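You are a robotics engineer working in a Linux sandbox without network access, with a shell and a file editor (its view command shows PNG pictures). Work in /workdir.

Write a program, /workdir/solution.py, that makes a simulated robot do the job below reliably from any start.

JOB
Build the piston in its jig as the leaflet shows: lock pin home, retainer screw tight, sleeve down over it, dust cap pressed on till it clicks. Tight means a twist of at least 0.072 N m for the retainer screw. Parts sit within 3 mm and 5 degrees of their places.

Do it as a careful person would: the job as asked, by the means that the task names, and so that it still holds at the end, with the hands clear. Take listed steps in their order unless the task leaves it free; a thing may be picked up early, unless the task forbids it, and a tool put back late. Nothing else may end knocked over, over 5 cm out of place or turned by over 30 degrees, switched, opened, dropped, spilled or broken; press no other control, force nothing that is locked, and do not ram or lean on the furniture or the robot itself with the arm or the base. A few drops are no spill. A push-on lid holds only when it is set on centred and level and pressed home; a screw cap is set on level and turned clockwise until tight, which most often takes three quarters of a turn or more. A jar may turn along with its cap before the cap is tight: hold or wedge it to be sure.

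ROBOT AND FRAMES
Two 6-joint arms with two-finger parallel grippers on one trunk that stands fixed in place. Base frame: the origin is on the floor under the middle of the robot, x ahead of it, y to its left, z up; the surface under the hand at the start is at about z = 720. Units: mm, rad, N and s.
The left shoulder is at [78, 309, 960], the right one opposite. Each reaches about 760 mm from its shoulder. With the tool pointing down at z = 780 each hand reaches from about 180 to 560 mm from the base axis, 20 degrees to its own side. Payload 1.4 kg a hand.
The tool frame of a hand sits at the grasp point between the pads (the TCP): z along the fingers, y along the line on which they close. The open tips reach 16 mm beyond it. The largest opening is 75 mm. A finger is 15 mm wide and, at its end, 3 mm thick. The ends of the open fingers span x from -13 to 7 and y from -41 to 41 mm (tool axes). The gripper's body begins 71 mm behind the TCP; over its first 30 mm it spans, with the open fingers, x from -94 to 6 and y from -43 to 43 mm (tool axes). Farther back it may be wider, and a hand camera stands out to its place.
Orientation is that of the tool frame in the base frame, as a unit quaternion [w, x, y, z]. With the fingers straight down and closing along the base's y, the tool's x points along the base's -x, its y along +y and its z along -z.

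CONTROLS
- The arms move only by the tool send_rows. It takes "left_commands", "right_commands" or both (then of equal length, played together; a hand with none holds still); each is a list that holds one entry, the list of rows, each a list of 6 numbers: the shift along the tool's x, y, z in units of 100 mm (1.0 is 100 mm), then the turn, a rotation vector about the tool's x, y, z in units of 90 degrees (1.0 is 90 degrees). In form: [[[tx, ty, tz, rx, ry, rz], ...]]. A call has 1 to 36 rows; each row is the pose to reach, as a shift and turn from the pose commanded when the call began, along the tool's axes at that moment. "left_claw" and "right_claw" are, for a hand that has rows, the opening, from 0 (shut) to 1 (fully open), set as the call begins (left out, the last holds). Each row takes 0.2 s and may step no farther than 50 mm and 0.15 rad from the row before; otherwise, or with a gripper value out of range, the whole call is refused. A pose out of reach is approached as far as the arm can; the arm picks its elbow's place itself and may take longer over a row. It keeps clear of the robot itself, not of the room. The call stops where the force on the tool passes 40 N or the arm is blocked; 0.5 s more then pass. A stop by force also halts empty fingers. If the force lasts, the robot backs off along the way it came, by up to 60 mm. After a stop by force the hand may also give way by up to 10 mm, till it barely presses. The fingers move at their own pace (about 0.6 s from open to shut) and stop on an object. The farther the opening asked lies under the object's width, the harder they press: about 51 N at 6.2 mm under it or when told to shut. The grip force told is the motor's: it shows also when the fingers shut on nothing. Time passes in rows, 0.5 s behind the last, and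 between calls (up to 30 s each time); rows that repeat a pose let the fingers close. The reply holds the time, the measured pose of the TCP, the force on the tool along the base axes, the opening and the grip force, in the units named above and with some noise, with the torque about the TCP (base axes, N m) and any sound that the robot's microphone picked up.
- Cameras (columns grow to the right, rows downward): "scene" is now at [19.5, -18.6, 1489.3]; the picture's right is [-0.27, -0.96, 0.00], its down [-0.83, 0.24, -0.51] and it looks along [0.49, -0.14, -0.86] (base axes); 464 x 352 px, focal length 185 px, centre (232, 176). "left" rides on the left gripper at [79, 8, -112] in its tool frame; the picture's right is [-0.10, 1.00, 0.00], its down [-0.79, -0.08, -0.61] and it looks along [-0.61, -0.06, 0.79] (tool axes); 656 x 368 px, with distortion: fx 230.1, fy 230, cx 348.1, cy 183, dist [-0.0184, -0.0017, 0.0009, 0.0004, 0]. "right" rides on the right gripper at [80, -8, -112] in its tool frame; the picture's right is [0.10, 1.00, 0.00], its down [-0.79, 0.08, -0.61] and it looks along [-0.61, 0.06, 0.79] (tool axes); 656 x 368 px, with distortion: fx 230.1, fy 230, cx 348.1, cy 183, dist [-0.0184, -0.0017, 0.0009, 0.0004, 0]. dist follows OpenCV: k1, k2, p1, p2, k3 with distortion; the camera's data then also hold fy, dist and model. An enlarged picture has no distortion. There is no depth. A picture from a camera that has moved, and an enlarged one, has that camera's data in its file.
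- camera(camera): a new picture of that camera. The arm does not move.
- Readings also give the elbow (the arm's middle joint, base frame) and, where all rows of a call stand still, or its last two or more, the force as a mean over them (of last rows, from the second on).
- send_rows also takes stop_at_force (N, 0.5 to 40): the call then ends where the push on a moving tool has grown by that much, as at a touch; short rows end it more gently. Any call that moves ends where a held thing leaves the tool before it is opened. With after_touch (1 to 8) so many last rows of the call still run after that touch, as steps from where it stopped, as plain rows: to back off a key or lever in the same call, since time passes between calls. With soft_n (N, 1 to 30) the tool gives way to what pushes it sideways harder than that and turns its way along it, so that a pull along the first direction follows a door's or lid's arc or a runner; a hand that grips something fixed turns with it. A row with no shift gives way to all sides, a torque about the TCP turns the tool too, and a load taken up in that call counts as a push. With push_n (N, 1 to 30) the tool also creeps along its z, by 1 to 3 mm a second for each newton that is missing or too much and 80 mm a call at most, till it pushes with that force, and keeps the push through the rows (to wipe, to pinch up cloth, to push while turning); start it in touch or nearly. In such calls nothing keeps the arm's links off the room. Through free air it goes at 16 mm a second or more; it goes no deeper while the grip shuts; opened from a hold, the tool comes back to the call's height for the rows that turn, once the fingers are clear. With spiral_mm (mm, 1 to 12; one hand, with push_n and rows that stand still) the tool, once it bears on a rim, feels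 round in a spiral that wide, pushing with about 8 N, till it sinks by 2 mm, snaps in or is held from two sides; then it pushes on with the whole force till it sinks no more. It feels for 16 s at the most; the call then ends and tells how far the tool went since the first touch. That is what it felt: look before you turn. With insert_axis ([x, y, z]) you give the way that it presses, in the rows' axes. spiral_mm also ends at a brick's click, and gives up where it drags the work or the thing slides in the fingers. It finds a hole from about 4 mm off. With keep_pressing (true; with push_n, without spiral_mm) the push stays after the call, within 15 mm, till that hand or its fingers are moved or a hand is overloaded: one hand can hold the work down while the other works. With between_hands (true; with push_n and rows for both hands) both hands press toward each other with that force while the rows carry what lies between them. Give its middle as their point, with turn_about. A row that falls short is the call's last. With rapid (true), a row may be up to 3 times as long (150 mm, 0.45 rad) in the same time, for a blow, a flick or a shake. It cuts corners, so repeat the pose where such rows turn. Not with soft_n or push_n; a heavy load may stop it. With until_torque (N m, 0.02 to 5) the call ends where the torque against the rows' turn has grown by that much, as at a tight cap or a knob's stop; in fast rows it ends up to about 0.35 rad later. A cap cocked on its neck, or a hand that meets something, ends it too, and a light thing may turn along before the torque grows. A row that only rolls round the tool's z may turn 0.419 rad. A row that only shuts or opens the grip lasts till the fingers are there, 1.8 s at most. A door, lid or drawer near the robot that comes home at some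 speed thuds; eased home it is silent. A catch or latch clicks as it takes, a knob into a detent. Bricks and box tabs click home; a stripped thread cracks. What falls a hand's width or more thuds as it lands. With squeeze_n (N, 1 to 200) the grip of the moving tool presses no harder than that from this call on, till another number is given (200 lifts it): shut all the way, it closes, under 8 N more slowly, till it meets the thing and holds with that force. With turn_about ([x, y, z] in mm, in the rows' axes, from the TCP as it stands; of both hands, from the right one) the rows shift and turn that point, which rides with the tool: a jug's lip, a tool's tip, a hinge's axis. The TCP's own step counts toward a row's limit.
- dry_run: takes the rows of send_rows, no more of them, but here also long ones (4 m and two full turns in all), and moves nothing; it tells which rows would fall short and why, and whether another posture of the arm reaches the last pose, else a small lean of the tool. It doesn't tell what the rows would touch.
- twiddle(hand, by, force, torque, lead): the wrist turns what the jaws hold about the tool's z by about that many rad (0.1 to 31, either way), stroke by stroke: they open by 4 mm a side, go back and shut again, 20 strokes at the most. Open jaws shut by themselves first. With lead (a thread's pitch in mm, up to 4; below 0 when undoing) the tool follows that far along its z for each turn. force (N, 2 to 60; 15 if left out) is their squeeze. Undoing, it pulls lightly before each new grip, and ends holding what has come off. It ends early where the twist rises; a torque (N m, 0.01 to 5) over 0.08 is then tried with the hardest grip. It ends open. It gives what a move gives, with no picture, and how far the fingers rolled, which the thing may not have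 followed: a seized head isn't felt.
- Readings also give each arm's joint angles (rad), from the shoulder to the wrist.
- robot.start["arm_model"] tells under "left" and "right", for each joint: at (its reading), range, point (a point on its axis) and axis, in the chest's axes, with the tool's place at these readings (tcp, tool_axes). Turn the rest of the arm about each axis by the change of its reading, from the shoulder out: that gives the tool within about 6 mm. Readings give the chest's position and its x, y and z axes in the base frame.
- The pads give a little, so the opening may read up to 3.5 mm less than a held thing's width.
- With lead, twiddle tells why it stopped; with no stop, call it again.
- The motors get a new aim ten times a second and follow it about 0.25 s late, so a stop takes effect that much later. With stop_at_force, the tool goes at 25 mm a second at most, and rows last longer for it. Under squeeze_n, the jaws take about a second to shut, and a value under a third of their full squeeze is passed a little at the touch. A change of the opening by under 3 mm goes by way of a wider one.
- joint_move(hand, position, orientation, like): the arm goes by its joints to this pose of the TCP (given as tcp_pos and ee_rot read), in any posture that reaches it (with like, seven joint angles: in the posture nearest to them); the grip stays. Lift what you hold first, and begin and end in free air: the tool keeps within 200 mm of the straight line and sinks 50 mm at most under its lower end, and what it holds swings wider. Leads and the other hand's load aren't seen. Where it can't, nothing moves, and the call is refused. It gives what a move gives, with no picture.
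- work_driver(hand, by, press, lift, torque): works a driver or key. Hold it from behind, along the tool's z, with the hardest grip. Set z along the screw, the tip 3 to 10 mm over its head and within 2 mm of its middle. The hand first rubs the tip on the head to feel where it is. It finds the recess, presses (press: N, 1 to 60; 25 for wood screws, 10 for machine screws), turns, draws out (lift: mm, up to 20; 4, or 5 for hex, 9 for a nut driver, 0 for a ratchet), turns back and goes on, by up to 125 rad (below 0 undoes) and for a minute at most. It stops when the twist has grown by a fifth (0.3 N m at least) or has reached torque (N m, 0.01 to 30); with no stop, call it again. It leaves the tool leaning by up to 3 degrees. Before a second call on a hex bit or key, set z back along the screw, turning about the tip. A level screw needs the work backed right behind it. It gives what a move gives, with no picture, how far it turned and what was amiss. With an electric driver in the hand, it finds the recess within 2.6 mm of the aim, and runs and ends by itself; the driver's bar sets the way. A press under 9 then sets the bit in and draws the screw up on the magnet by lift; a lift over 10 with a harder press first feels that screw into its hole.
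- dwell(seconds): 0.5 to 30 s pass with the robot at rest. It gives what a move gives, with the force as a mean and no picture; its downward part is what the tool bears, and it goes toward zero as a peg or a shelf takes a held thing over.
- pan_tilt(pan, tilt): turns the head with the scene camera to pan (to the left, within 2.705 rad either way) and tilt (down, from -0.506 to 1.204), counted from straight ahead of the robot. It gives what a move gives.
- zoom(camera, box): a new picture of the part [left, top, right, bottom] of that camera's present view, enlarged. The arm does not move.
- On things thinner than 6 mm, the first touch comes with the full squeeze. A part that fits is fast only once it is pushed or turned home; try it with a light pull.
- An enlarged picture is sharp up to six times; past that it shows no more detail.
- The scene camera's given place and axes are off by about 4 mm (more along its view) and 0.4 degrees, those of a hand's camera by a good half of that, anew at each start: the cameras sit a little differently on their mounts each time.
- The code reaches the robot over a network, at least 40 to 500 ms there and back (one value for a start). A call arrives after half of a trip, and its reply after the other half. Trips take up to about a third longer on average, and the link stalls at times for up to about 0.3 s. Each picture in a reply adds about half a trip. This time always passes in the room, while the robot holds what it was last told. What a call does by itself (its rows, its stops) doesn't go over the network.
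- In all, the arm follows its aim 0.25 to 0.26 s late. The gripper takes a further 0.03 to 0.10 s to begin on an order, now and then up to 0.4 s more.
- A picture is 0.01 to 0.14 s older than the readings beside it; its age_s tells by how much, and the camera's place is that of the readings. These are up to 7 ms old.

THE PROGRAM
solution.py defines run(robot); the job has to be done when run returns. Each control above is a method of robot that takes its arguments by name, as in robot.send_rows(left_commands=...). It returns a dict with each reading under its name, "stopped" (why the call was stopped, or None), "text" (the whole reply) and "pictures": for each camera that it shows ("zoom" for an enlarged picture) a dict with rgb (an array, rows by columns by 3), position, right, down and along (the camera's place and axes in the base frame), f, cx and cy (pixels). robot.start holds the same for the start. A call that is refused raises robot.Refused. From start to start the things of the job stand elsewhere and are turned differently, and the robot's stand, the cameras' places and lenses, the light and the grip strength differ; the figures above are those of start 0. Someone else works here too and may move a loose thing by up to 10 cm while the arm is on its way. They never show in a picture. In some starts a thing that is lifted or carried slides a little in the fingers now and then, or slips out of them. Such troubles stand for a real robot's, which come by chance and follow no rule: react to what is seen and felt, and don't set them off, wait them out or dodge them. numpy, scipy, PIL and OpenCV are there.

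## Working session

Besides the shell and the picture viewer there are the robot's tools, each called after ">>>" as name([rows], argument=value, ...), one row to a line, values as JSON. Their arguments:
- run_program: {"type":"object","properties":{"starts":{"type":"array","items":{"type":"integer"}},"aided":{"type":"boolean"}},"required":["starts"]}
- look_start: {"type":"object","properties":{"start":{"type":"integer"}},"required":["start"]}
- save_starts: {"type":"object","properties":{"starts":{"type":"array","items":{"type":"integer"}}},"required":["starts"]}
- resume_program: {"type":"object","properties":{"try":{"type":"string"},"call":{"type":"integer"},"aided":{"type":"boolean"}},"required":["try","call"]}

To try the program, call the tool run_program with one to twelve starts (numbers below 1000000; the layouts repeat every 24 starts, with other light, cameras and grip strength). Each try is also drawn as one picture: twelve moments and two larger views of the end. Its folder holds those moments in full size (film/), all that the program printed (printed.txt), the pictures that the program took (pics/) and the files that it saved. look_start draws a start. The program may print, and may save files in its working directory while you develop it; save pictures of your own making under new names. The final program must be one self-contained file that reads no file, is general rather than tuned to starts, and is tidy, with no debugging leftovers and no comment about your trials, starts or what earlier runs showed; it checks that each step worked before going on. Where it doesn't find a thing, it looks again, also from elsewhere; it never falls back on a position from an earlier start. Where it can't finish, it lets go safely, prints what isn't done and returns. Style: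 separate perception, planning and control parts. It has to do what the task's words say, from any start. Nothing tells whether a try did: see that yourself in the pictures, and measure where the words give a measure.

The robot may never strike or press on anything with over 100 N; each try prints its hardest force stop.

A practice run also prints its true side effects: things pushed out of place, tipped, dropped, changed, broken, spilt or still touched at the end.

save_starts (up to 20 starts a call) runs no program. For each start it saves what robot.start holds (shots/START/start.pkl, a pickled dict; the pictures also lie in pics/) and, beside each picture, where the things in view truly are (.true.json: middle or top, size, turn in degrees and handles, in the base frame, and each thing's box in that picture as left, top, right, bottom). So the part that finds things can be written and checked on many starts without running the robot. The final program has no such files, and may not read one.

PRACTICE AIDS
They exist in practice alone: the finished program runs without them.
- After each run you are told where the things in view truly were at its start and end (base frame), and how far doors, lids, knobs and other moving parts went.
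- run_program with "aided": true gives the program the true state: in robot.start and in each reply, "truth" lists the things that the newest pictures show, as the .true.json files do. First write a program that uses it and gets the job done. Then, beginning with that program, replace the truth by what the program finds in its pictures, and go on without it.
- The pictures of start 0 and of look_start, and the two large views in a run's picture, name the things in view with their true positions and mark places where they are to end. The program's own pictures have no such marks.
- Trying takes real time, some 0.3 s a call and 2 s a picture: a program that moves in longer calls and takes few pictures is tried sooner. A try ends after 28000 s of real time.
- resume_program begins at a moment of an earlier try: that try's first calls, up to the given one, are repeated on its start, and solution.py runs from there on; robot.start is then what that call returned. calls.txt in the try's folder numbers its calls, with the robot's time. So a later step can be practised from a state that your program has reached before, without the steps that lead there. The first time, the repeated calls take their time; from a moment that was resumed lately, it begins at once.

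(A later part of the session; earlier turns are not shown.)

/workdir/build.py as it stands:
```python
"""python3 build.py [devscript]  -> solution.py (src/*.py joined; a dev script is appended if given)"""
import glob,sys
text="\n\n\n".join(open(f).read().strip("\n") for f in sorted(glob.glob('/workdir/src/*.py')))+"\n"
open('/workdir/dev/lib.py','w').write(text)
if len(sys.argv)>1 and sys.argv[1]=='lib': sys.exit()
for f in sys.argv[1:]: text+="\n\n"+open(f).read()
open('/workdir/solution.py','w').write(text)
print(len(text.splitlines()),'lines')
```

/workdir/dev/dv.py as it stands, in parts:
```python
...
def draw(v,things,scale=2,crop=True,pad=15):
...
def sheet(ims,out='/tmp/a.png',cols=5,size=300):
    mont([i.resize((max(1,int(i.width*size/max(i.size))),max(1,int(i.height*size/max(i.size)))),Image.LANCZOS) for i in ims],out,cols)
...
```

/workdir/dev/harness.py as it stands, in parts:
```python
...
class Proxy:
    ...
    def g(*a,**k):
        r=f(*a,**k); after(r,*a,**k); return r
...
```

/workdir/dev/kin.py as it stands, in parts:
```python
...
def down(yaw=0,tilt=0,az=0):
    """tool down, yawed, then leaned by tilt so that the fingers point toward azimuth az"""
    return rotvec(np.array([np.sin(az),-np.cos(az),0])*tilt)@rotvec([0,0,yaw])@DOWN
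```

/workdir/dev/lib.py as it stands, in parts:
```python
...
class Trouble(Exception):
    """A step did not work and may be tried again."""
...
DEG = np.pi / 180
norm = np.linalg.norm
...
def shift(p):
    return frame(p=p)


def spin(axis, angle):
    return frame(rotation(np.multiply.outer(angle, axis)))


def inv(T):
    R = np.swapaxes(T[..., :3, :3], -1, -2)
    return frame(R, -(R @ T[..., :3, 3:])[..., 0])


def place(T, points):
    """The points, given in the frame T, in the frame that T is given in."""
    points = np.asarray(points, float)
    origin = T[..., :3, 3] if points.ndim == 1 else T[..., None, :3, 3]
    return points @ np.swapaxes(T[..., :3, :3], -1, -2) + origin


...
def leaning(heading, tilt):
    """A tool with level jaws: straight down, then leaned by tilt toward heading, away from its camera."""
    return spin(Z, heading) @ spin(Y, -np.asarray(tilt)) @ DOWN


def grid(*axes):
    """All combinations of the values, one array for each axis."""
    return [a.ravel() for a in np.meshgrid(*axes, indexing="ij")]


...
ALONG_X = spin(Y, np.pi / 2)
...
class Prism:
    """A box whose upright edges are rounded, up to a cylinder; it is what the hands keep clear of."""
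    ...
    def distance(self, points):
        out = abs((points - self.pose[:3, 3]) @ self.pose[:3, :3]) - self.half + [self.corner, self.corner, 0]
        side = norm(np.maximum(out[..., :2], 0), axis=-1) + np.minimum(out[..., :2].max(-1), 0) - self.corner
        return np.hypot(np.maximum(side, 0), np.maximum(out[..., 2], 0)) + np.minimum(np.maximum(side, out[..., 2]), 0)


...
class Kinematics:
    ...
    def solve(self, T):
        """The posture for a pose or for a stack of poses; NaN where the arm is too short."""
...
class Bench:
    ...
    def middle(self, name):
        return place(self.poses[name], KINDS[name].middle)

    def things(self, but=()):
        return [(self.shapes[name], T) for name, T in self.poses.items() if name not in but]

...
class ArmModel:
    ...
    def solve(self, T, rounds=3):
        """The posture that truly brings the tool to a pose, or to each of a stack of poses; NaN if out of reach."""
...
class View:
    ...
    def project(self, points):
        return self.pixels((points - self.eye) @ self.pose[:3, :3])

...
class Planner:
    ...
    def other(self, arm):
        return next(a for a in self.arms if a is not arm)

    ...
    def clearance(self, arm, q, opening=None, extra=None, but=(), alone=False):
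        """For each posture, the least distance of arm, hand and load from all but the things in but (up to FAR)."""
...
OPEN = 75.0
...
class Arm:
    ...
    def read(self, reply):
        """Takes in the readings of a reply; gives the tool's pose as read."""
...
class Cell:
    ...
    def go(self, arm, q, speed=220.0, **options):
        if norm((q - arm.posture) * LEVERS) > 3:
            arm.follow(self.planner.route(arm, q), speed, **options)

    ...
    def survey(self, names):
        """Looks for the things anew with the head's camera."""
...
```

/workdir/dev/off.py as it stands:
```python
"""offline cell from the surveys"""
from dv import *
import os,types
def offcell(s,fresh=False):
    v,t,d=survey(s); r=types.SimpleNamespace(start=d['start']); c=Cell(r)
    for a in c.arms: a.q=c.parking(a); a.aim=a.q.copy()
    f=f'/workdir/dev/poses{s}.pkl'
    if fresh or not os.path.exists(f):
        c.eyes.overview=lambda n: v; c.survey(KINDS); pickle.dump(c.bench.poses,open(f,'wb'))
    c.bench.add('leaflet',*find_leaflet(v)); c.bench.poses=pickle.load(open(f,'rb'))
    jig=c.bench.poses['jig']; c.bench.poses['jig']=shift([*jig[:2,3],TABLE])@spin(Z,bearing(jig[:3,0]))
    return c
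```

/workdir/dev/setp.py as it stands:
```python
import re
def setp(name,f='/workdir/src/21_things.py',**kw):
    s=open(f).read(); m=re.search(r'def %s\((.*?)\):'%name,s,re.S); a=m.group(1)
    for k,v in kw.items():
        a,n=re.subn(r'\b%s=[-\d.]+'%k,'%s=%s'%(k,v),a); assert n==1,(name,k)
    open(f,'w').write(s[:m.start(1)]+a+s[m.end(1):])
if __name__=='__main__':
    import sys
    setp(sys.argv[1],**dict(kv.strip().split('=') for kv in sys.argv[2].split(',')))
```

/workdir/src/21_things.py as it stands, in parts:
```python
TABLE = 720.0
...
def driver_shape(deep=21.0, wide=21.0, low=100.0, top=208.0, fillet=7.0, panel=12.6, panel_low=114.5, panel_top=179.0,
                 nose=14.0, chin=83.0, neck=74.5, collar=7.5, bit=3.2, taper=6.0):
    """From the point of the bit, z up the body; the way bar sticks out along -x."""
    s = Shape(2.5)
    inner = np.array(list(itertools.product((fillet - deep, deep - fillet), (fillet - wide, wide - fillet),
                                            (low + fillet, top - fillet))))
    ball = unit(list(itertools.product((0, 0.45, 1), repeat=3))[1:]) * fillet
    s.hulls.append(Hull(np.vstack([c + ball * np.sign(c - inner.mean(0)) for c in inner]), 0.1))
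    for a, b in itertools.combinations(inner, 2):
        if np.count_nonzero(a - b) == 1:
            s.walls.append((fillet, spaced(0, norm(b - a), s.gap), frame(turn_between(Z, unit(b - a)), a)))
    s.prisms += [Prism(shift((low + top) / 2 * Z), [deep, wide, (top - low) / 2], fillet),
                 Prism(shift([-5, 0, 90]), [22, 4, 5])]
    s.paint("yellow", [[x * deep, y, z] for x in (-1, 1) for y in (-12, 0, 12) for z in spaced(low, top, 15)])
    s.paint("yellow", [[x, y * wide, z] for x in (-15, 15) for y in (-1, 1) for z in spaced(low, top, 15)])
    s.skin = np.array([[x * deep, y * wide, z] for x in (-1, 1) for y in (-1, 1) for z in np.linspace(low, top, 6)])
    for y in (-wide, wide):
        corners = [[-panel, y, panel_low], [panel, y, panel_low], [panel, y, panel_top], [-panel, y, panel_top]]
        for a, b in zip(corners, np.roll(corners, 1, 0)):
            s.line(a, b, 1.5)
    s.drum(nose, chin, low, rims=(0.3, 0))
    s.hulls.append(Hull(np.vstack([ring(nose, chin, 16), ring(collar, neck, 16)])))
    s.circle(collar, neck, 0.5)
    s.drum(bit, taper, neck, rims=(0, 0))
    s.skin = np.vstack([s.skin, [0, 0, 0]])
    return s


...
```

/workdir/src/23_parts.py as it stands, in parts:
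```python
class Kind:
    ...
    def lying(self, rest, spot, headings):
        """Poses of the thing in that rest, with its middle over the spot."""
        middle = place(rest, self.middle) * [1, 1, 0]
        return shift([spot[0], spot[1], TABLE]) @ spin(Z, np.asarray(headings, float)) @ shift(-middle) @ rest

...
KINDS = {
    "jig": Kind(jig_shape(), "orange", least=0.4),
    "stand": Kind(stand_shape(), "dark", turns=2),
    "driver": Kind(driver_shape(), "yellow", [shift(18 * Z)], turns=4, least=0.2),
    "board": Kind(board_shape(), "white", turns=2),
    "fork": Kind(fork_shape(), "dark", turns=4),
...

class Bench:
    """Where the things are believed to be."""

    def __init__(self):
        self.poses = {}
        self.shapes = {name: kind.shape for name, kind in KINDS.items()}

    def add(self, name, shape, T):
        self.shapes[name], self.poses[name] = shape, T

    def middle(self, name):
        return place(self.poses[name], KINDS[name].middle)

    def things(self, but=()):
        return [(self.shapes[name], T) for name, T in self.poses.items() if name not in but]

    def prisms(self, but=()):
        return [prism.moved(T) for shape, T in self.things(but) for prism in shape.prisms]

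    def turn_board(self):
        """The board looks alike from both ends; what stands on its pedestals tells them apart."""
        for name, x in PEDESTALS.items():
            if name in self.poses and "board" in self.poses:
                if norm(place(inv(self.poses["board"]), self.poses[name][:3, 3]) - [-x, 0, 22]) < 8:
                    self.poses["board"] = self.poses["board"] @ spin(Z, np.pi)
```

View /tmp/a.png

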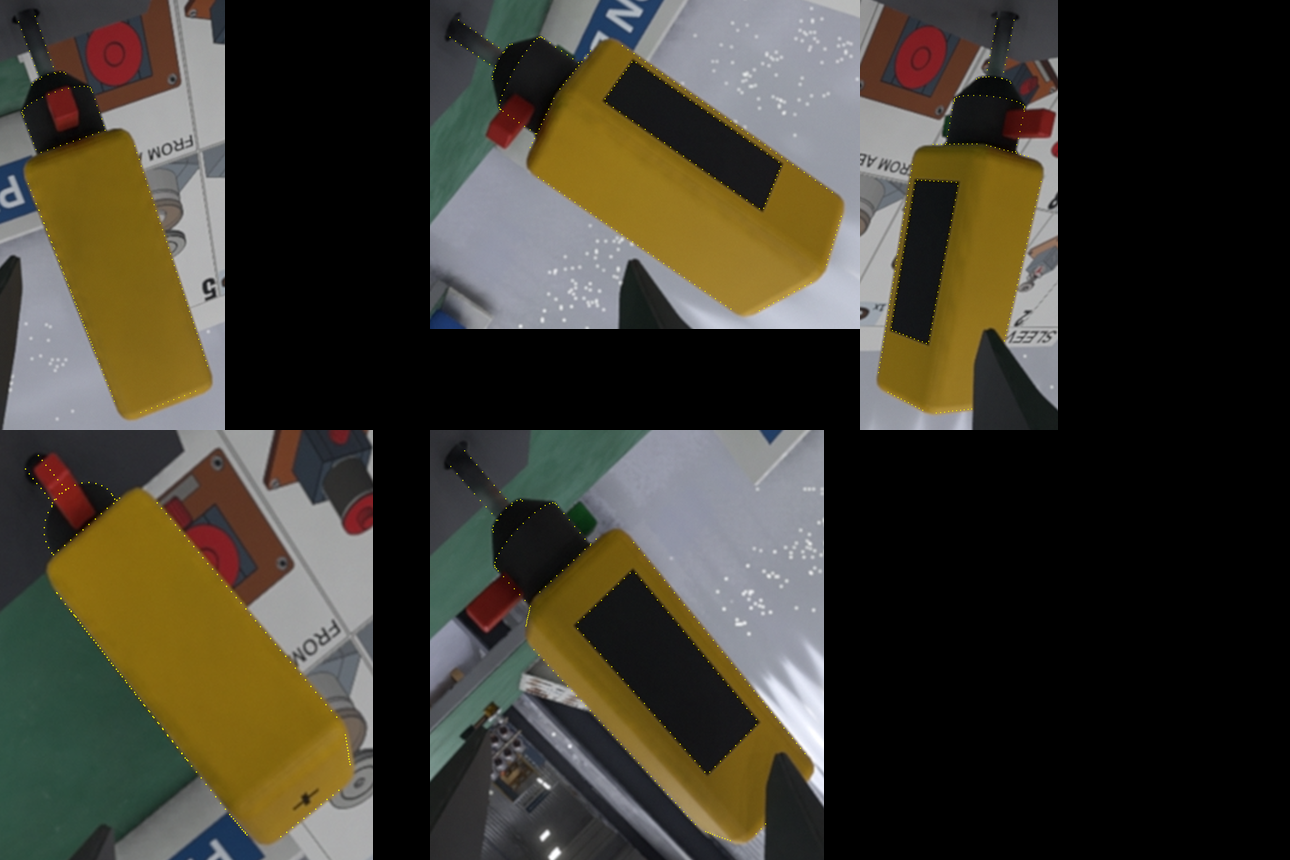

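```bash
cd /workdir; python3 dev/setp.py driver_shape "low=99.5, fillet=7.3, panel=12.6, panel_low=114.3, panel_top=177.6, nose=14.1, chin=82.1, neck=74.0, collar=6.8"
python3 - <<'E'
p='src/21_things.py'; s=open(p).read()
s=s.replace("Prism(shift([-5, 0, 90]), [22, 4, 5])]","Prism(shift(90 * Z), [27, 4, 5])]")
s=s.replace('"""From the point of the bit, z up the body; the way bar sticks out along -x."""','"""From the point of the bit, z up the body; the way bar runs along x."""')
open(p,'w').write(s)
p='src/23_parts.py'; s=open(p).read()
s=s.replace('[shift(18 * Z)], turns=4','[shift(18 * Z)], turns=2')
s=s.replace('''

class Bench:''','''

def by_corner(low, tilts=range(-20, 51, 5)):
    """Grasps from above on an upright round thing, with the fingers' lowest corner at the height low."""
    tilts = np.array(tilts) * DEG
    aside = np.maximum(0.5, 6.2 * (1 - abs(tilts) / (45 * DEG))) * np.where(tilts < 0, 1, -1)
    corner = np.outer(np.where(tilts < 0, -5.8, 6.6), X) + 16 * Z
    return shift(np.outer(aside, X) + low * Z) @ leaning(0, tilts) @ shift(-corner)


def by_pad(height, pad, tilts):
    """Grasps that put a point of the pads on the thing's axis at that height."""
    return shift(height * Z) @ leaning(0, np.array(tilts) * DEG) @ shift(-np.array(pad, float))


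class Part:
    """How a thing is held, and how it goes into its seat on the thing named on.

    tip is the point that goes in first, entry how far before the seat that happens, short how far before the seat
    the fingers let go, and clearance how exactly the tip has to be aimed.
    """

    def __init__(self, name, width, grasps, on, seat, tip, entry, short=0.0, clearance=0.5, force=0.0, squeeze=200,
                 step=10):
        self.name, self.width, self.on, self.seat = name, width, on, seat
        self.tip, self.entry, self.short, self.clearance = np.array([0, 0, tip], float), entry, short, clearance
        self.force, self.squeeze = force, squeeze
        self.inward = Z if tip > 0 else -Z
        index, turns = grid(np.arange(len(grasps)), np.arange(0, 360, step))
        self.grasps = spin(Z, turns * DEG) @ grasps[index]
        self.alike = index * 360 + (turns % 180 if name == "rod" else 0)

    def before(self, seat, distance):
        return seat @ shift(-distance * self.inward)


PARTS = {part.name: part for part in (
    Part("rod", 47.1, by_pad(3.5, (1, 0, 9), [*range(-100, -39, 10), *range(0, 121, 8)]),
         "jig", shift(80 * Z), -65.7, 65.7, short=6.0, clearance=0.6),
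    Part("pin", 22.8, by_pad(-13.5, (0.5, 0, 10), [*range(-110, -69, 10), *range(70, 141, 7)]),
         "jig", shift([-30.84, 0, 33.5]) @ ALONG_X, 57.0, 57.0, short=22.0, clearance=0.5),
    Part("seal", 48.8, by_corner(0.8), "rod", shift(7.1 * Z), 0.0, 5.0, clearance=0.45, squeeze=25),
    Part("retainer", 44.7, by_corner(3.4), "seal", shift(2.4 * Z), 0.0, 4.6, short=0.6, clearance=0.4, squeeze=25),
    Part("screw", 8.8, by_corner(-2.0), "retainer", shift(7.9 * Z), -11.4, 11.4, short=6.0, clearance=0.5, squeeze=25),
    Part("driver", 42.0, by_pad(150, (-4, 0, -4), range(20, 76, 5)), "screw", shift(1.5 * Z), 0.0, 2.5, clearance=0.4,
         step=10),
    Part("sleeve", 59.2, by_corner(38.0), "jig", shift(57.7 * Z), 0.0, 36.4, clearance=0.45),
    Part("cap", 21.8, by_corner(7.6), "sleeve", shift(47.4 * Z), 0.0, 4.8, clearance=0.8),
)}


class Bench:''')
open(p,'w').write(s)
E
cat > src/41_grasps.py <<'E'
class Move:
    """A hand, its grasp on a part (the tool in the part's frame), and the pose in which it sets the part down."""

    def __init__(self, arm, grasp, opening, goal, cost):
        self.arm, self.grasp, self.opening, self.goal, self.cost = arm, grasp, opening, goal, cost


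class GraspPlanner:
    """Chooses hand and grasp so that a part can be both picked up and put where it has to go."""

    LIFT = 30.0

    def __init__(self, planner):
        self.planner, self.bench = planner, planner.bench

    @staticmethod
    def ease(arm, poses):
        """How awkward each of the tool's poses is for the arm; infinite out of reach or under the table."""
        q = arm.kinematics.solve(poses)
        slack = arm.kinematics.slack(q)
        lowest = (poses[..., 2, :3] @ np.array([[80, 0, -115], [-90, 45, -75], [-90, -45, -75]]).T).min(-1) + poses[..., 2, 3]
        cost = 0.25 / np.maximum(slack, 0.01) + 0.6 * q[..., 4] ** 2 + 0.1 * q[..., 5] ** 2 + 6 * poses[..., 2, 1] ** 2
        return np.where((slack > 0.08) & (lowest > TABLE + 18), cost + 0.8 * (1 + poses[..., 2, 2]), np.inf)

    def with_room(self, arm, cost, poses, opening, needed, but=()):
        """Adds to the costs what it takes to be in these poses with the jaws so far open."""
        cost, some = cost.copy(), np.isfinite(cost)
        q = arm.model.solve(poses[some], 1)
        room = self.planner.clearance(arm, q, opening, np.zeros((0, 4)), but, alone=True)
        cost[some] += np.where(room > needed, 2 / np.maximum(room - needed + 1, 1), np.inf)
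        return cost

    def pick_costs(self, arm, part, T, opening):
        poses = T @ part.grasps
        cost = self.ease(arm, poses)
        if part.name == "driver":
            cost[abs(part.grasps[:, 0, 1] * part.grasps[:, 1, 1]) > 0.01] = np.inf
        cost = self.with_room(arm, cost, poses, opening, 1.5)
        cost = self.with_room(arm, cost, poses, part.width, 0.5, [part.name])
        for lift in (self.LIFT / 2, self.LIFT + 40 * (part.name == "driver")):
            cost = self.with_room(arm, cost, shift(lift * Z) @ poses, opening, 1.5)
        return cost

    def seat_costs(self, arm, part, seat):
        poses, above = (part.before(seat, distance) @ part.grasps for distance in (part.short, part.entry + 14))
        cost = (self.ease(arm, poses) + self.ease(arm, above)) / 2
        wrist = place(poses, [-44, 0, -240]) - place(seat, part.tip)
        cost += (0.3 + part.force / 5) * (norm(np.cross(wrist, seat[:3, 2]), axis=1) / 120) ** 2
        cost = self.with_room(arm, cost, poses, part.width + 10, 2, [part.name])
        return self.with_room(arm, cost, above, part.width, 6, [part.name])

    @staticmethod
    def least_alike(part, cost):
        """For each grasp, the least cost among the grasps that differ from it only by the part's symmetry."""
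        least = np.empty_like(cost)
        for key in np.unique(part.alike):
            least[..., part.alike == key] = cost[..., part.alike == key].min(-1, keepdims=True)
        return least

    def link(self, arm, part, opening, first, second, goal):
        """The best move with a cost first at the one end and second at the other."""
        total = first + self.least_alike(part, second)
        a = total.argmin()
        b = np.where(part.alike == part.alike[a], second, np.inf).argmin()
        return Move(arm, part.grasps[a], opening, goal @ part.grasps[b] @ inv(part.grasps[a]), total[a])

    def choose(self, part, seat):
        """The next move for a part, and whether that ends in its seat; if not, it lays the part out better."""
        arms, T = self.planner.arms, self.bench.poses[part.name]
        seats = [self.seat_costs(arm, part, seat) for arm in arms]
        for spare, limit in ((18, 14), (11, 20), (7, np.inf)):
            opening = min(OPEN, part.width + spare)
            picks = [self.pick_costs(arm, part, T, opening) for arm in arms]
            direct = min((self.link(*args, seat) for args in zip(arms, [part] * 2, [opening] * 2, picks, seats)),
                         key=lambda move: move.cost)
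            if direct.cost < limit or part.name == "driver" and np.isfinite(direct.cost):
                return direct, True
            detour = self.lay_out(part, opening, picks, seats) if part.name != "driver" else None
            if detour and detour.cost < direct.cost + 4:
                return detour, False
            if np.isfinite(direct.cost):
                return direct, True
        raise Trouble(f"no hand can get at the {part.name}")

    def free_spots(self, part, count=7):
        """Spots on the table with room for a part and a hand, spread over the middle of the bench."""
        x, y = grid(np.arange(300, 540, 20.0), np.arange(-300, 301, 20.0))
        spots = np.c_[x, y, np.full(len(x), TABLE + 10)]
        room = np.min([prism.distance(spots) for prism in self.bench.prisms([part.name])], 0) - KINDS[part.name].radius
        merit, chosen = np.where(room > 12, np.minimum(room, 60) - abs(y) / 15 - abs(x - 400) / 8, -np.inf), []
        while len(chosen) < count and np.isfinite(merit).any():
            chosen.append(spots[merit.argmax()])
            merit[norm(spots - chosen[-1], axis=1) < 75] = -np.inf
        return chosen

    def lay_out(self, part, opening, picks, seats):
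        """A move to a free spot from which the part can go to its seat."""
        arms, kind = self.planner.arms, KINDS[part.name]
        rests = [rest for rest in kind.rests if place(rest, kind.shape.skin)[:, 2].min() < 2][:2]
        poses = np.array([T for spot in self.free_spots(part) for rest in rests
                          for T in kind.lying(rest, spot, np.arange(0, 360, 30 if abs(rest[2, 2]) < 0.99 else 360) * DEG)])
        if not len(poses):
            return None
        eases = [self.ease(arm, poses[:, None] @ part.grasps) for arm in arms]
        there, onward = (np.array([(ease + self.least_alike(part, cost)).min(1) for ease, cost in zip(eases, costs)]).min(0)
                         for costs in (picks, seats))
        kept, best = self.bench.poses[part.name], None
        for i in np.argsort(there + onward)[:5]:
            self.bench.poses[part.name] = poses[i]
            costs = [self.pick_costs(arm, part, poses[i], min(OPEN, part.width + 18)) for arm in arms]
            move = min((self.link(arm, part, opening, pick, cost, poses[i]) for arm, pick, cost in zip(arms, picks, costs)),
                       key=lambda m: m.cost)
            move.cost += min((cost + self.least_alike(part, seat)).min() for cost, seat in zip(costs, seats))
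            if np.isfinite(move.cost) and (best is None or move.cost < best.cost):
                best = move
        self.bench.poses[part.name] = kept
        return best
E
python3 build.py lib; cd dev; rm poses*.pkl; cat > t9.py <<'E'
from off import *
import sys
def desc(arm,T):
    q=arm.kinematics.solve(T); return 'tilt %d/slope %d slack %.2f'%(np.arccos(-T[2,2])/DEG*np.sign(-T[2,0]),abs(np.arcsin(T[2,1]))/DEG,arm.kinematics.slack(q))
for s in map(int,sys.argv[1:]):
    c=offcell(s); g=GraspPlanner(c.planner); b=c.bench; print('start',s)
    for n,p in PARTS.items():
        seat=b.poses[p.on]@p.seat
        if n=='screw': seat=seat
        for k in range(3):
            t0=time.time()
            try: m,direct=g.choose(p,seat)
            except Trouble as e: print('  ',n,e); break
            print('  %-8s %s %s cost %.1f open %d'%(n,m.arm.side[0],'seat' if direct else 'LAY ',m.cost,m.opening-p.width),'| pick',desc(m.arm,b.poses[n]@m.grasp),'| put',desc(m.arm,m.goal@m.grasp),'%.1fs'%(time.time()-t0))
            if direct: break
            b.poses[n]=m.goal
        if n!='driver': b.poses[n]=seat
E
(python3 t9.py 0 1 2 3 4 5 > /tmp/o1.txt 2>&1 &  python3 t9.py 6 7 8 9 10 11 > /tmp/o2.txt 2>&1; wait); cat /tmp/o1.txt /tmp/o2.txt | sed 's/slack //g; s/tilt //g; s/slope //g'
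```

```text
start 0
  rod      r seat cost 4.2 open 17 | pick -38/4 0.69 | put 48/0 0.52 0.5s
  pin      l seat cost 4.0 open 17 | pick 28/0 0.84 | put 37/10 0.43 0.2s
  seal     r seat cost 1.9 open 18 | pick 14/0 1.08 | put 14/0 0.71 0.6s
  retainer r seat cost 2.5 open 18 | pick 19/0 1.23 | put 19/0 0.87 0.4s
  screw    r seat cost 2.0 open 18 | pick 24/0 0.91 | put 25/0 1.02 0.3s
  driver   r seat cost 2.1 open 18 | pick 39/0 0.95 | put 40/0 1.02 0.1s
  sleeve   l seat cost 2.7 open 15 | pick 50/0 1.15 | put 50/0 0.72 0.2s
  cap      l seat cost 4.8 open 17 | pick 45/0 1.12 | put 45/0 0.47 0.2s
start 1
  rod      r seat cost 3.2 open 17 | pick -26/1 0.63 | put 48/0 1.18 0.2s
  pin      r LAY  cost 6.5 open 17 | pick 4/0 0.90 | put 6/0 0.53 1.1s
  pin      r seat cost 3.5 open 17 | pick 9/0 0.58 | put 14/0 0.91 0.2s
  seal     r seat cost 1.9 open 18 | pick 20/0 1.21 | put 19/0 0.69 0.3s
  retainer r seat cost 2.5 open 18 | pick 24/0 1.28 | put 25/0 0.87 0.3s
  screw    r seat cost 2.8 open 18 | pick 45/0 0.52 | put 45/0 1.25 0.1s
  driver   r seat cost 2.3 open 18 | pick 45/0 0.70 | put 45/0 1.11 0.1s
  sleeve   r seat cost 1.9 open 15 | pick 30/0 0.69 | put 30/0 1.03 0.3s
  cap      r seat cost 4.1 open 17 | pick 30/0 1.21 | put 30/0 1.00 0.3s
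start 2
  rod      l LAY  cost 7.7 open 17 | pick 37/11 0.49 | put 36/9 1.09 2.2s
  rod      r seat cost 3.8 open 17 | pick -37/0 0.61 | put 48/0 0.52 0.4s
  pin      l LAY  cost 6.8 open 17 | pick 23/0 0.58 | put 26/0 0.92 0.8s
  pin      r seat cost 3.3 open 17 | pick 1/0 0.78 | put 7/0 0.94 0.3s
  seal     r seat cost 1.8 open 18 | pick 14/0 1.06 | put 14/0 0.86 0.4s
  retainer r seat cost 2.4 open 18 | pick 9/0 1.09 | put 10/0 0.69 0.4s
  screw    r seat cost 1.9 open 18 | pick 15/0 1.08 | put 14/0 0.83 0.4s
  driver   r seat cost 2.0 open 18 | pick 40/0 1.20 | put 40/0 1.08 0.2s
  sleeve   l seat cost 2.3 open 15 | pick 40/0 1.14 | put 40/0 0.65 0.3s
  cap      r seat cost 4.1 open 17 | pick 25/0 0.74 | put 25/0 1.07 0.3s
start 3
  rod      l seat cost 4.6 open 17 | pick 40/1 0.82 | put -40/0 0.37 0.2s
  pin      l seat cost 3.3 open 17 | pick 14/0 0.89 | put 21/0 1.06 0.2s
  seal     r seat cost 2.3 open 18 | pick 29/0 0.97 | put 30/0 0.63 0.5s
  retainer r seat cost 2.9 open 18 | pick 29/0 0.94 | put 30/0 0.62 0.4s
  screw    l seat cost 2.0 open 18 | pick 20/0 1.07 | put 19/0 0.69 0.9s
  driver   r seat cost 2.4 open 18 | pick 40/0 0.95 | put 40/0 0.56 0.2s
  sleeve   l seat cost 1.8 open 15 | pick 20/0 0.89 | put 19/0 0.69 0.5s
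  cap      l seat cost 4.2 open 17 | pick 35/0 0.73 | put 35/0 1.17 0.2s
start 4
   rod no hand can get at the rod
  pin      l seat cost 3.3 open 17 | pick 19/0 1.13 | put 29/0 0.27 0.2s
  seal     r seat cost 1.9 open 18 | pick 19/0 0.94 | put 19/0 0.80 0.3s
  retainer r seat cost 2.6 open 18 | pick 19/0 0.93 | put 19/0 0.79 0.3s
  screw    r seat cost 2.1 open 18 | pick 30/0 1.26 | put 30/0 1.13 0.2s
  driver   r seat cost 2.1 open 18 | pick 39/0 1.02 | put 40/0 0.98 0.1s
  sleeve   l seat cost 2.4 open 15 | pick 40/0 0.81 | put 40/0 0.64 0.5s
  cap      r seat cost 4.2 open 17 | pick 35/0 0.78 | put 35/0 1.24 0.4s
start 5
  rod      r seat cost 5.5 open 17 | pick 27/8 1.11 | put -59/0 0.26 0.3s
  pin      r seat cost 3.2 open 17 | pick 9/0 1.09 | put 14/0 1.15 0.3s
  seal     r seat cost 1.9 open 18 | pick 19/0 0.96 | put 19/0 1.03 0.6s
  retainer r seat cost 2.4 open 18 | pick 14/0 1.09 | put 14/0 0.86 0.6s
  screw    r seat cost 2.1 open 18 | pick 9/0 0.65 | put 10/0 0.71 0.5s
  driver   r seat cost 2.0 open 18 | pick 39/0 1.22 | put 40/0 1.08 0.1s
  sleeve   r seat cost 1.7 open 15 | pick 25/0 0.88 | put 25/0 1.15 0.5s
  cap      l seat cost 4.4 open 17 | pick 40/0 1.20 | put 40/0 0.71 0.4s
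start 6
  rod      r LAY  cost 5.9 open 17 | pick 18/4 0.85 | put 18/0 1.14 3.0s
  rod      l seat cost 3.8 open 17 | pick -29/0 0.57 | put 56/0 0.59 0.5s
  pin      r seat cost 3.2 open 17 | pick 6/0 0.83 | put 14/0 1.06 0.4s
  seal     r seat cost 2.0 open 18 | pick 9/0 0.61 | put 10/0 0.64 0.6s
  retainer r seat cost 2.6 open 18 | pick 9/0 0.61 | put 10/0 0.62 0.7s
  screw    r seat cost 2.4 open 18 | pick 35/0 0.66 | put 35/0 1.15 0.3s
  driver   r seat cost 2.0 open 18 | pick 40/0 1.28 | put 40/0 1.05 0.1s
  sleeve   r seat cost 1.8 open 15 | pick 25/0 0.73 | put 25/0 1.09 0.4s
  cap      l seat cost 4.2 open 17 | pick 35/0 1.16 | put 35/0 0.74 0.3s
start 7
  rod      l LAY  cost 6.1 open 17 | pick 9/0 0.75 | put 10/0 0.78 2.8s
  rod      l seat cost 3.9 open 17 | pick -30/9 0.80 | put 56/0 0.72 0.3s
   pin no hand can get at the pin
  seal     r seat cost 1.9 open 18 | pick 15/0 1.08 | put 14/0 0.72 0.3s
  retainer r seat cost 2.4 open 18 | pick 14/0 1.01 | put 14/0 0.70 0.4s
  screw    r seat cost 1.9 open 18 | pick 20/0 1.16 | put 19/0 0.86 0.6s
  driver   r seat cost 2.1 open 18 | pick 40/0 1.07 | put 40/0 1.03 0.1s
  sleeve   r seat cost 1.6 open 15 | pick 15/0 1.07 | put 14/0 0.69 0.5s
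  cap      r seat cost 4.0 open 17 | pick 25/0 1.12 | put 25/0 0.97 0.3s
start 8
  rod      l seat cost 4.9 open 17 | pick -21/0 0.36 | put 64/0 0.51 0.2s
  pin      r seat cost 3.8 open 17 | pick -1/0 0.34 | put 7/0 0.79 0.2s
  seal     r seat cost 1.9 open 18 | pick 24/0 1.24 | put 25/0 1.04 0.3s
  retainer r seat cost 2.5 open 18 | pick 19/0 1.17 | put 19/0 0.86 0.3s
  screw    r seat cost 1.9 open 18 | pick 19/0 1.18 | put 19/0 0.85 0.4s
  driver   r seat cost 2.1 open 18 | pick 39/0 0.97 | put 40/0 1.02 0.1s
  sleeve   r seat cost 2.1 open 15 | pick 34/0 0.56 | put 35/0 1.31 0.2s
  cap      r seat cost 4.3 open 17 | pick 35/0 0.67 | put 35/0 1.28 0.3s
start 9
  rod      r LAY  cost 6.5 open 17 | pick -11/10 0.90 | put -4/0 0.72 2.7s
  rod      r seat cost 4.1 open 17 | pick 45/0 0.49 | put -40/0 0.49 0.4s
   pin no hand can get at the pin
  seal     r seat cost 1.9 open 18 | pick 15/0 0.96 | put 14/0 0.70 0.3s
  retainer r seat cost 2.5 open 18 | pick 14/0 0.82 | put 14/0 0.68 0.3s
  screw    r seat cost 1.9 open 18 | pick 19/0 1.26 | put 19/0 0.84 0.5s
  driver   r seat cost 2.1 open 18 | pick 40/0 0.97 | put 40/0 1.01 0.1s
  sleeve   r seat cost 1.9 open 15 | pick 30/0 0.83 | put 30/0 1.17 0.4s
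  cap      l seat cost 4.9 open 17 | pick 45/0 1.03 | put 45/0 0.44 0.2s
start 10
  rod      l seat cost 4.1 open 17 | pick -31/0 0.41 | put 56/0 0.49 0.3s
  pin      r seat cost 4.8 open 17 | pick 18/9 0.57 | put 21/0 1.03 0.2s
  seal     r seat cost 2.0 open 18 | pick 19/0 0.90 | put 19/0 0.78 0.5s
  retainer r seat cost 2.6 open 18 | pick 19/0 0.74 | put 19/0 0.77 0.5s
  screw    r seat cost 2.8 open 18 | pick 24/0 0.76 | put 25/0 0.94 0.3s
  driver   r seat cost 2.0 open 18 | pick 39/0 1.28 | put 40/0 0.97 0.1s
  sleeve   l seat cost 1.8 open 15 | pick 20/0 0.69 | put 19/0 0.76 0.4s
  cap      l seat cost 4.2 open 17 | pick 35/0 0.71 | put 35/0 1.21 0.2s
start 11
  rod      l LAY  cost 6.0 open 17 | pick 26/0 0.74 | put 26/0 1.08 1.8s
  rod      r seat cost 3.9 open 17 | pick -37/0 0.74 | put 48/0 0.54 0.2s
   pin no hand can get at the pin
  seal     r seat cost 1.9 open 18 | pick 19/0 1.05 | put 19/0 0.81 0.4s
  retainer r seat cost 2.5 open 18 | pick 19/0 1.20 | put 19/0 0.80 0.3s
  screw    r seat cost 1.9 open 18 | pick 19/0 1.25 | put 19/0 0.79 0.5s
  driver   r seat cost 2.1 open 18 | pick 40/0 1.03 | put 40/0 0.99 0.2s
  sleeve   l seat cost 2.3 open 15 | pick 39/0 1.19 | put 40/0 0.64 0.3s
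  cap      r seat cost 4.3 open 17 | pick 35/0 0.63 | put 35/0 1.24 0.3s
```

```bash
cd /workdir/dev; cat > t10.py <<'E'
from off import *
ims=[]
for s,n in ((4,'rod'),(7,'pin'),(9,'pin'),(11,'pin')):
    c=offcell(s); v,t,d=survey(s); g=GraspPlanner(c.planner); b=c.bench; p=PARTS[n]; T=b.poses[n]
    print(s,n,T[:3,3],T[:3,2],'jig',b.poses['jig'][:3,3])
    for arm in c.arms:
        e=g.ease(arm,T@p.grasps); q=arm.model.solve((T@p.grasps)[np.isfinite(e)]); 
        print('  ',arm.side,np.isfinite(e).sum(),np.sort(c.planner.clearance(arm,q,p.width+7,alone=True))[::-1][:5] if len(q) else None)
    u=v.project(b.middle(n)).astype(int); im=np.array(draw(v,b.things(),1,False)); ims.append(Image.fromarray(im[max(0,u[1]-130):u[1]+130,max(0,u[0]-160):u[0]+160]))
sheet(ims,cols=2,size=640)
E
python3 t10.py
```

```text
4 rod [749.21 196.03 743.47] [0.79 0.6  0.08] jig [530.26 -99.89 720.  ]
   left 7 [-1.16 -3.74 -3.78 -5.59 -5.61]
   right 0 None
7 pin [626.3  -88.67 731.88] [ 0.75  0.65 -0.15] jig [ 519.57 -140.08  720.  ]
   left 32 [-1.58 -1.98 -2.02 -2.46 -2.83]
   right 36 [ 2.44  1.05  0.94  0.26 -0.05]
9 pin [ 629.04 -272.19  729.58] [-0.05  1.   -0.02] jig [ 530.07 -153.15  720.  ]
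   left 0 None
   right 77 [ 0.39  0.26 -0.31 -2.1  -2.22]
11 pin [ 605.6  -120.94  730.23] [-0.36  0.93 -0.04] jig [ 529.08 -102.29  720.  ]
   left 0 None
   right 69 [ 1.06  0.52 -0.73 -1.23 -2.02]
```

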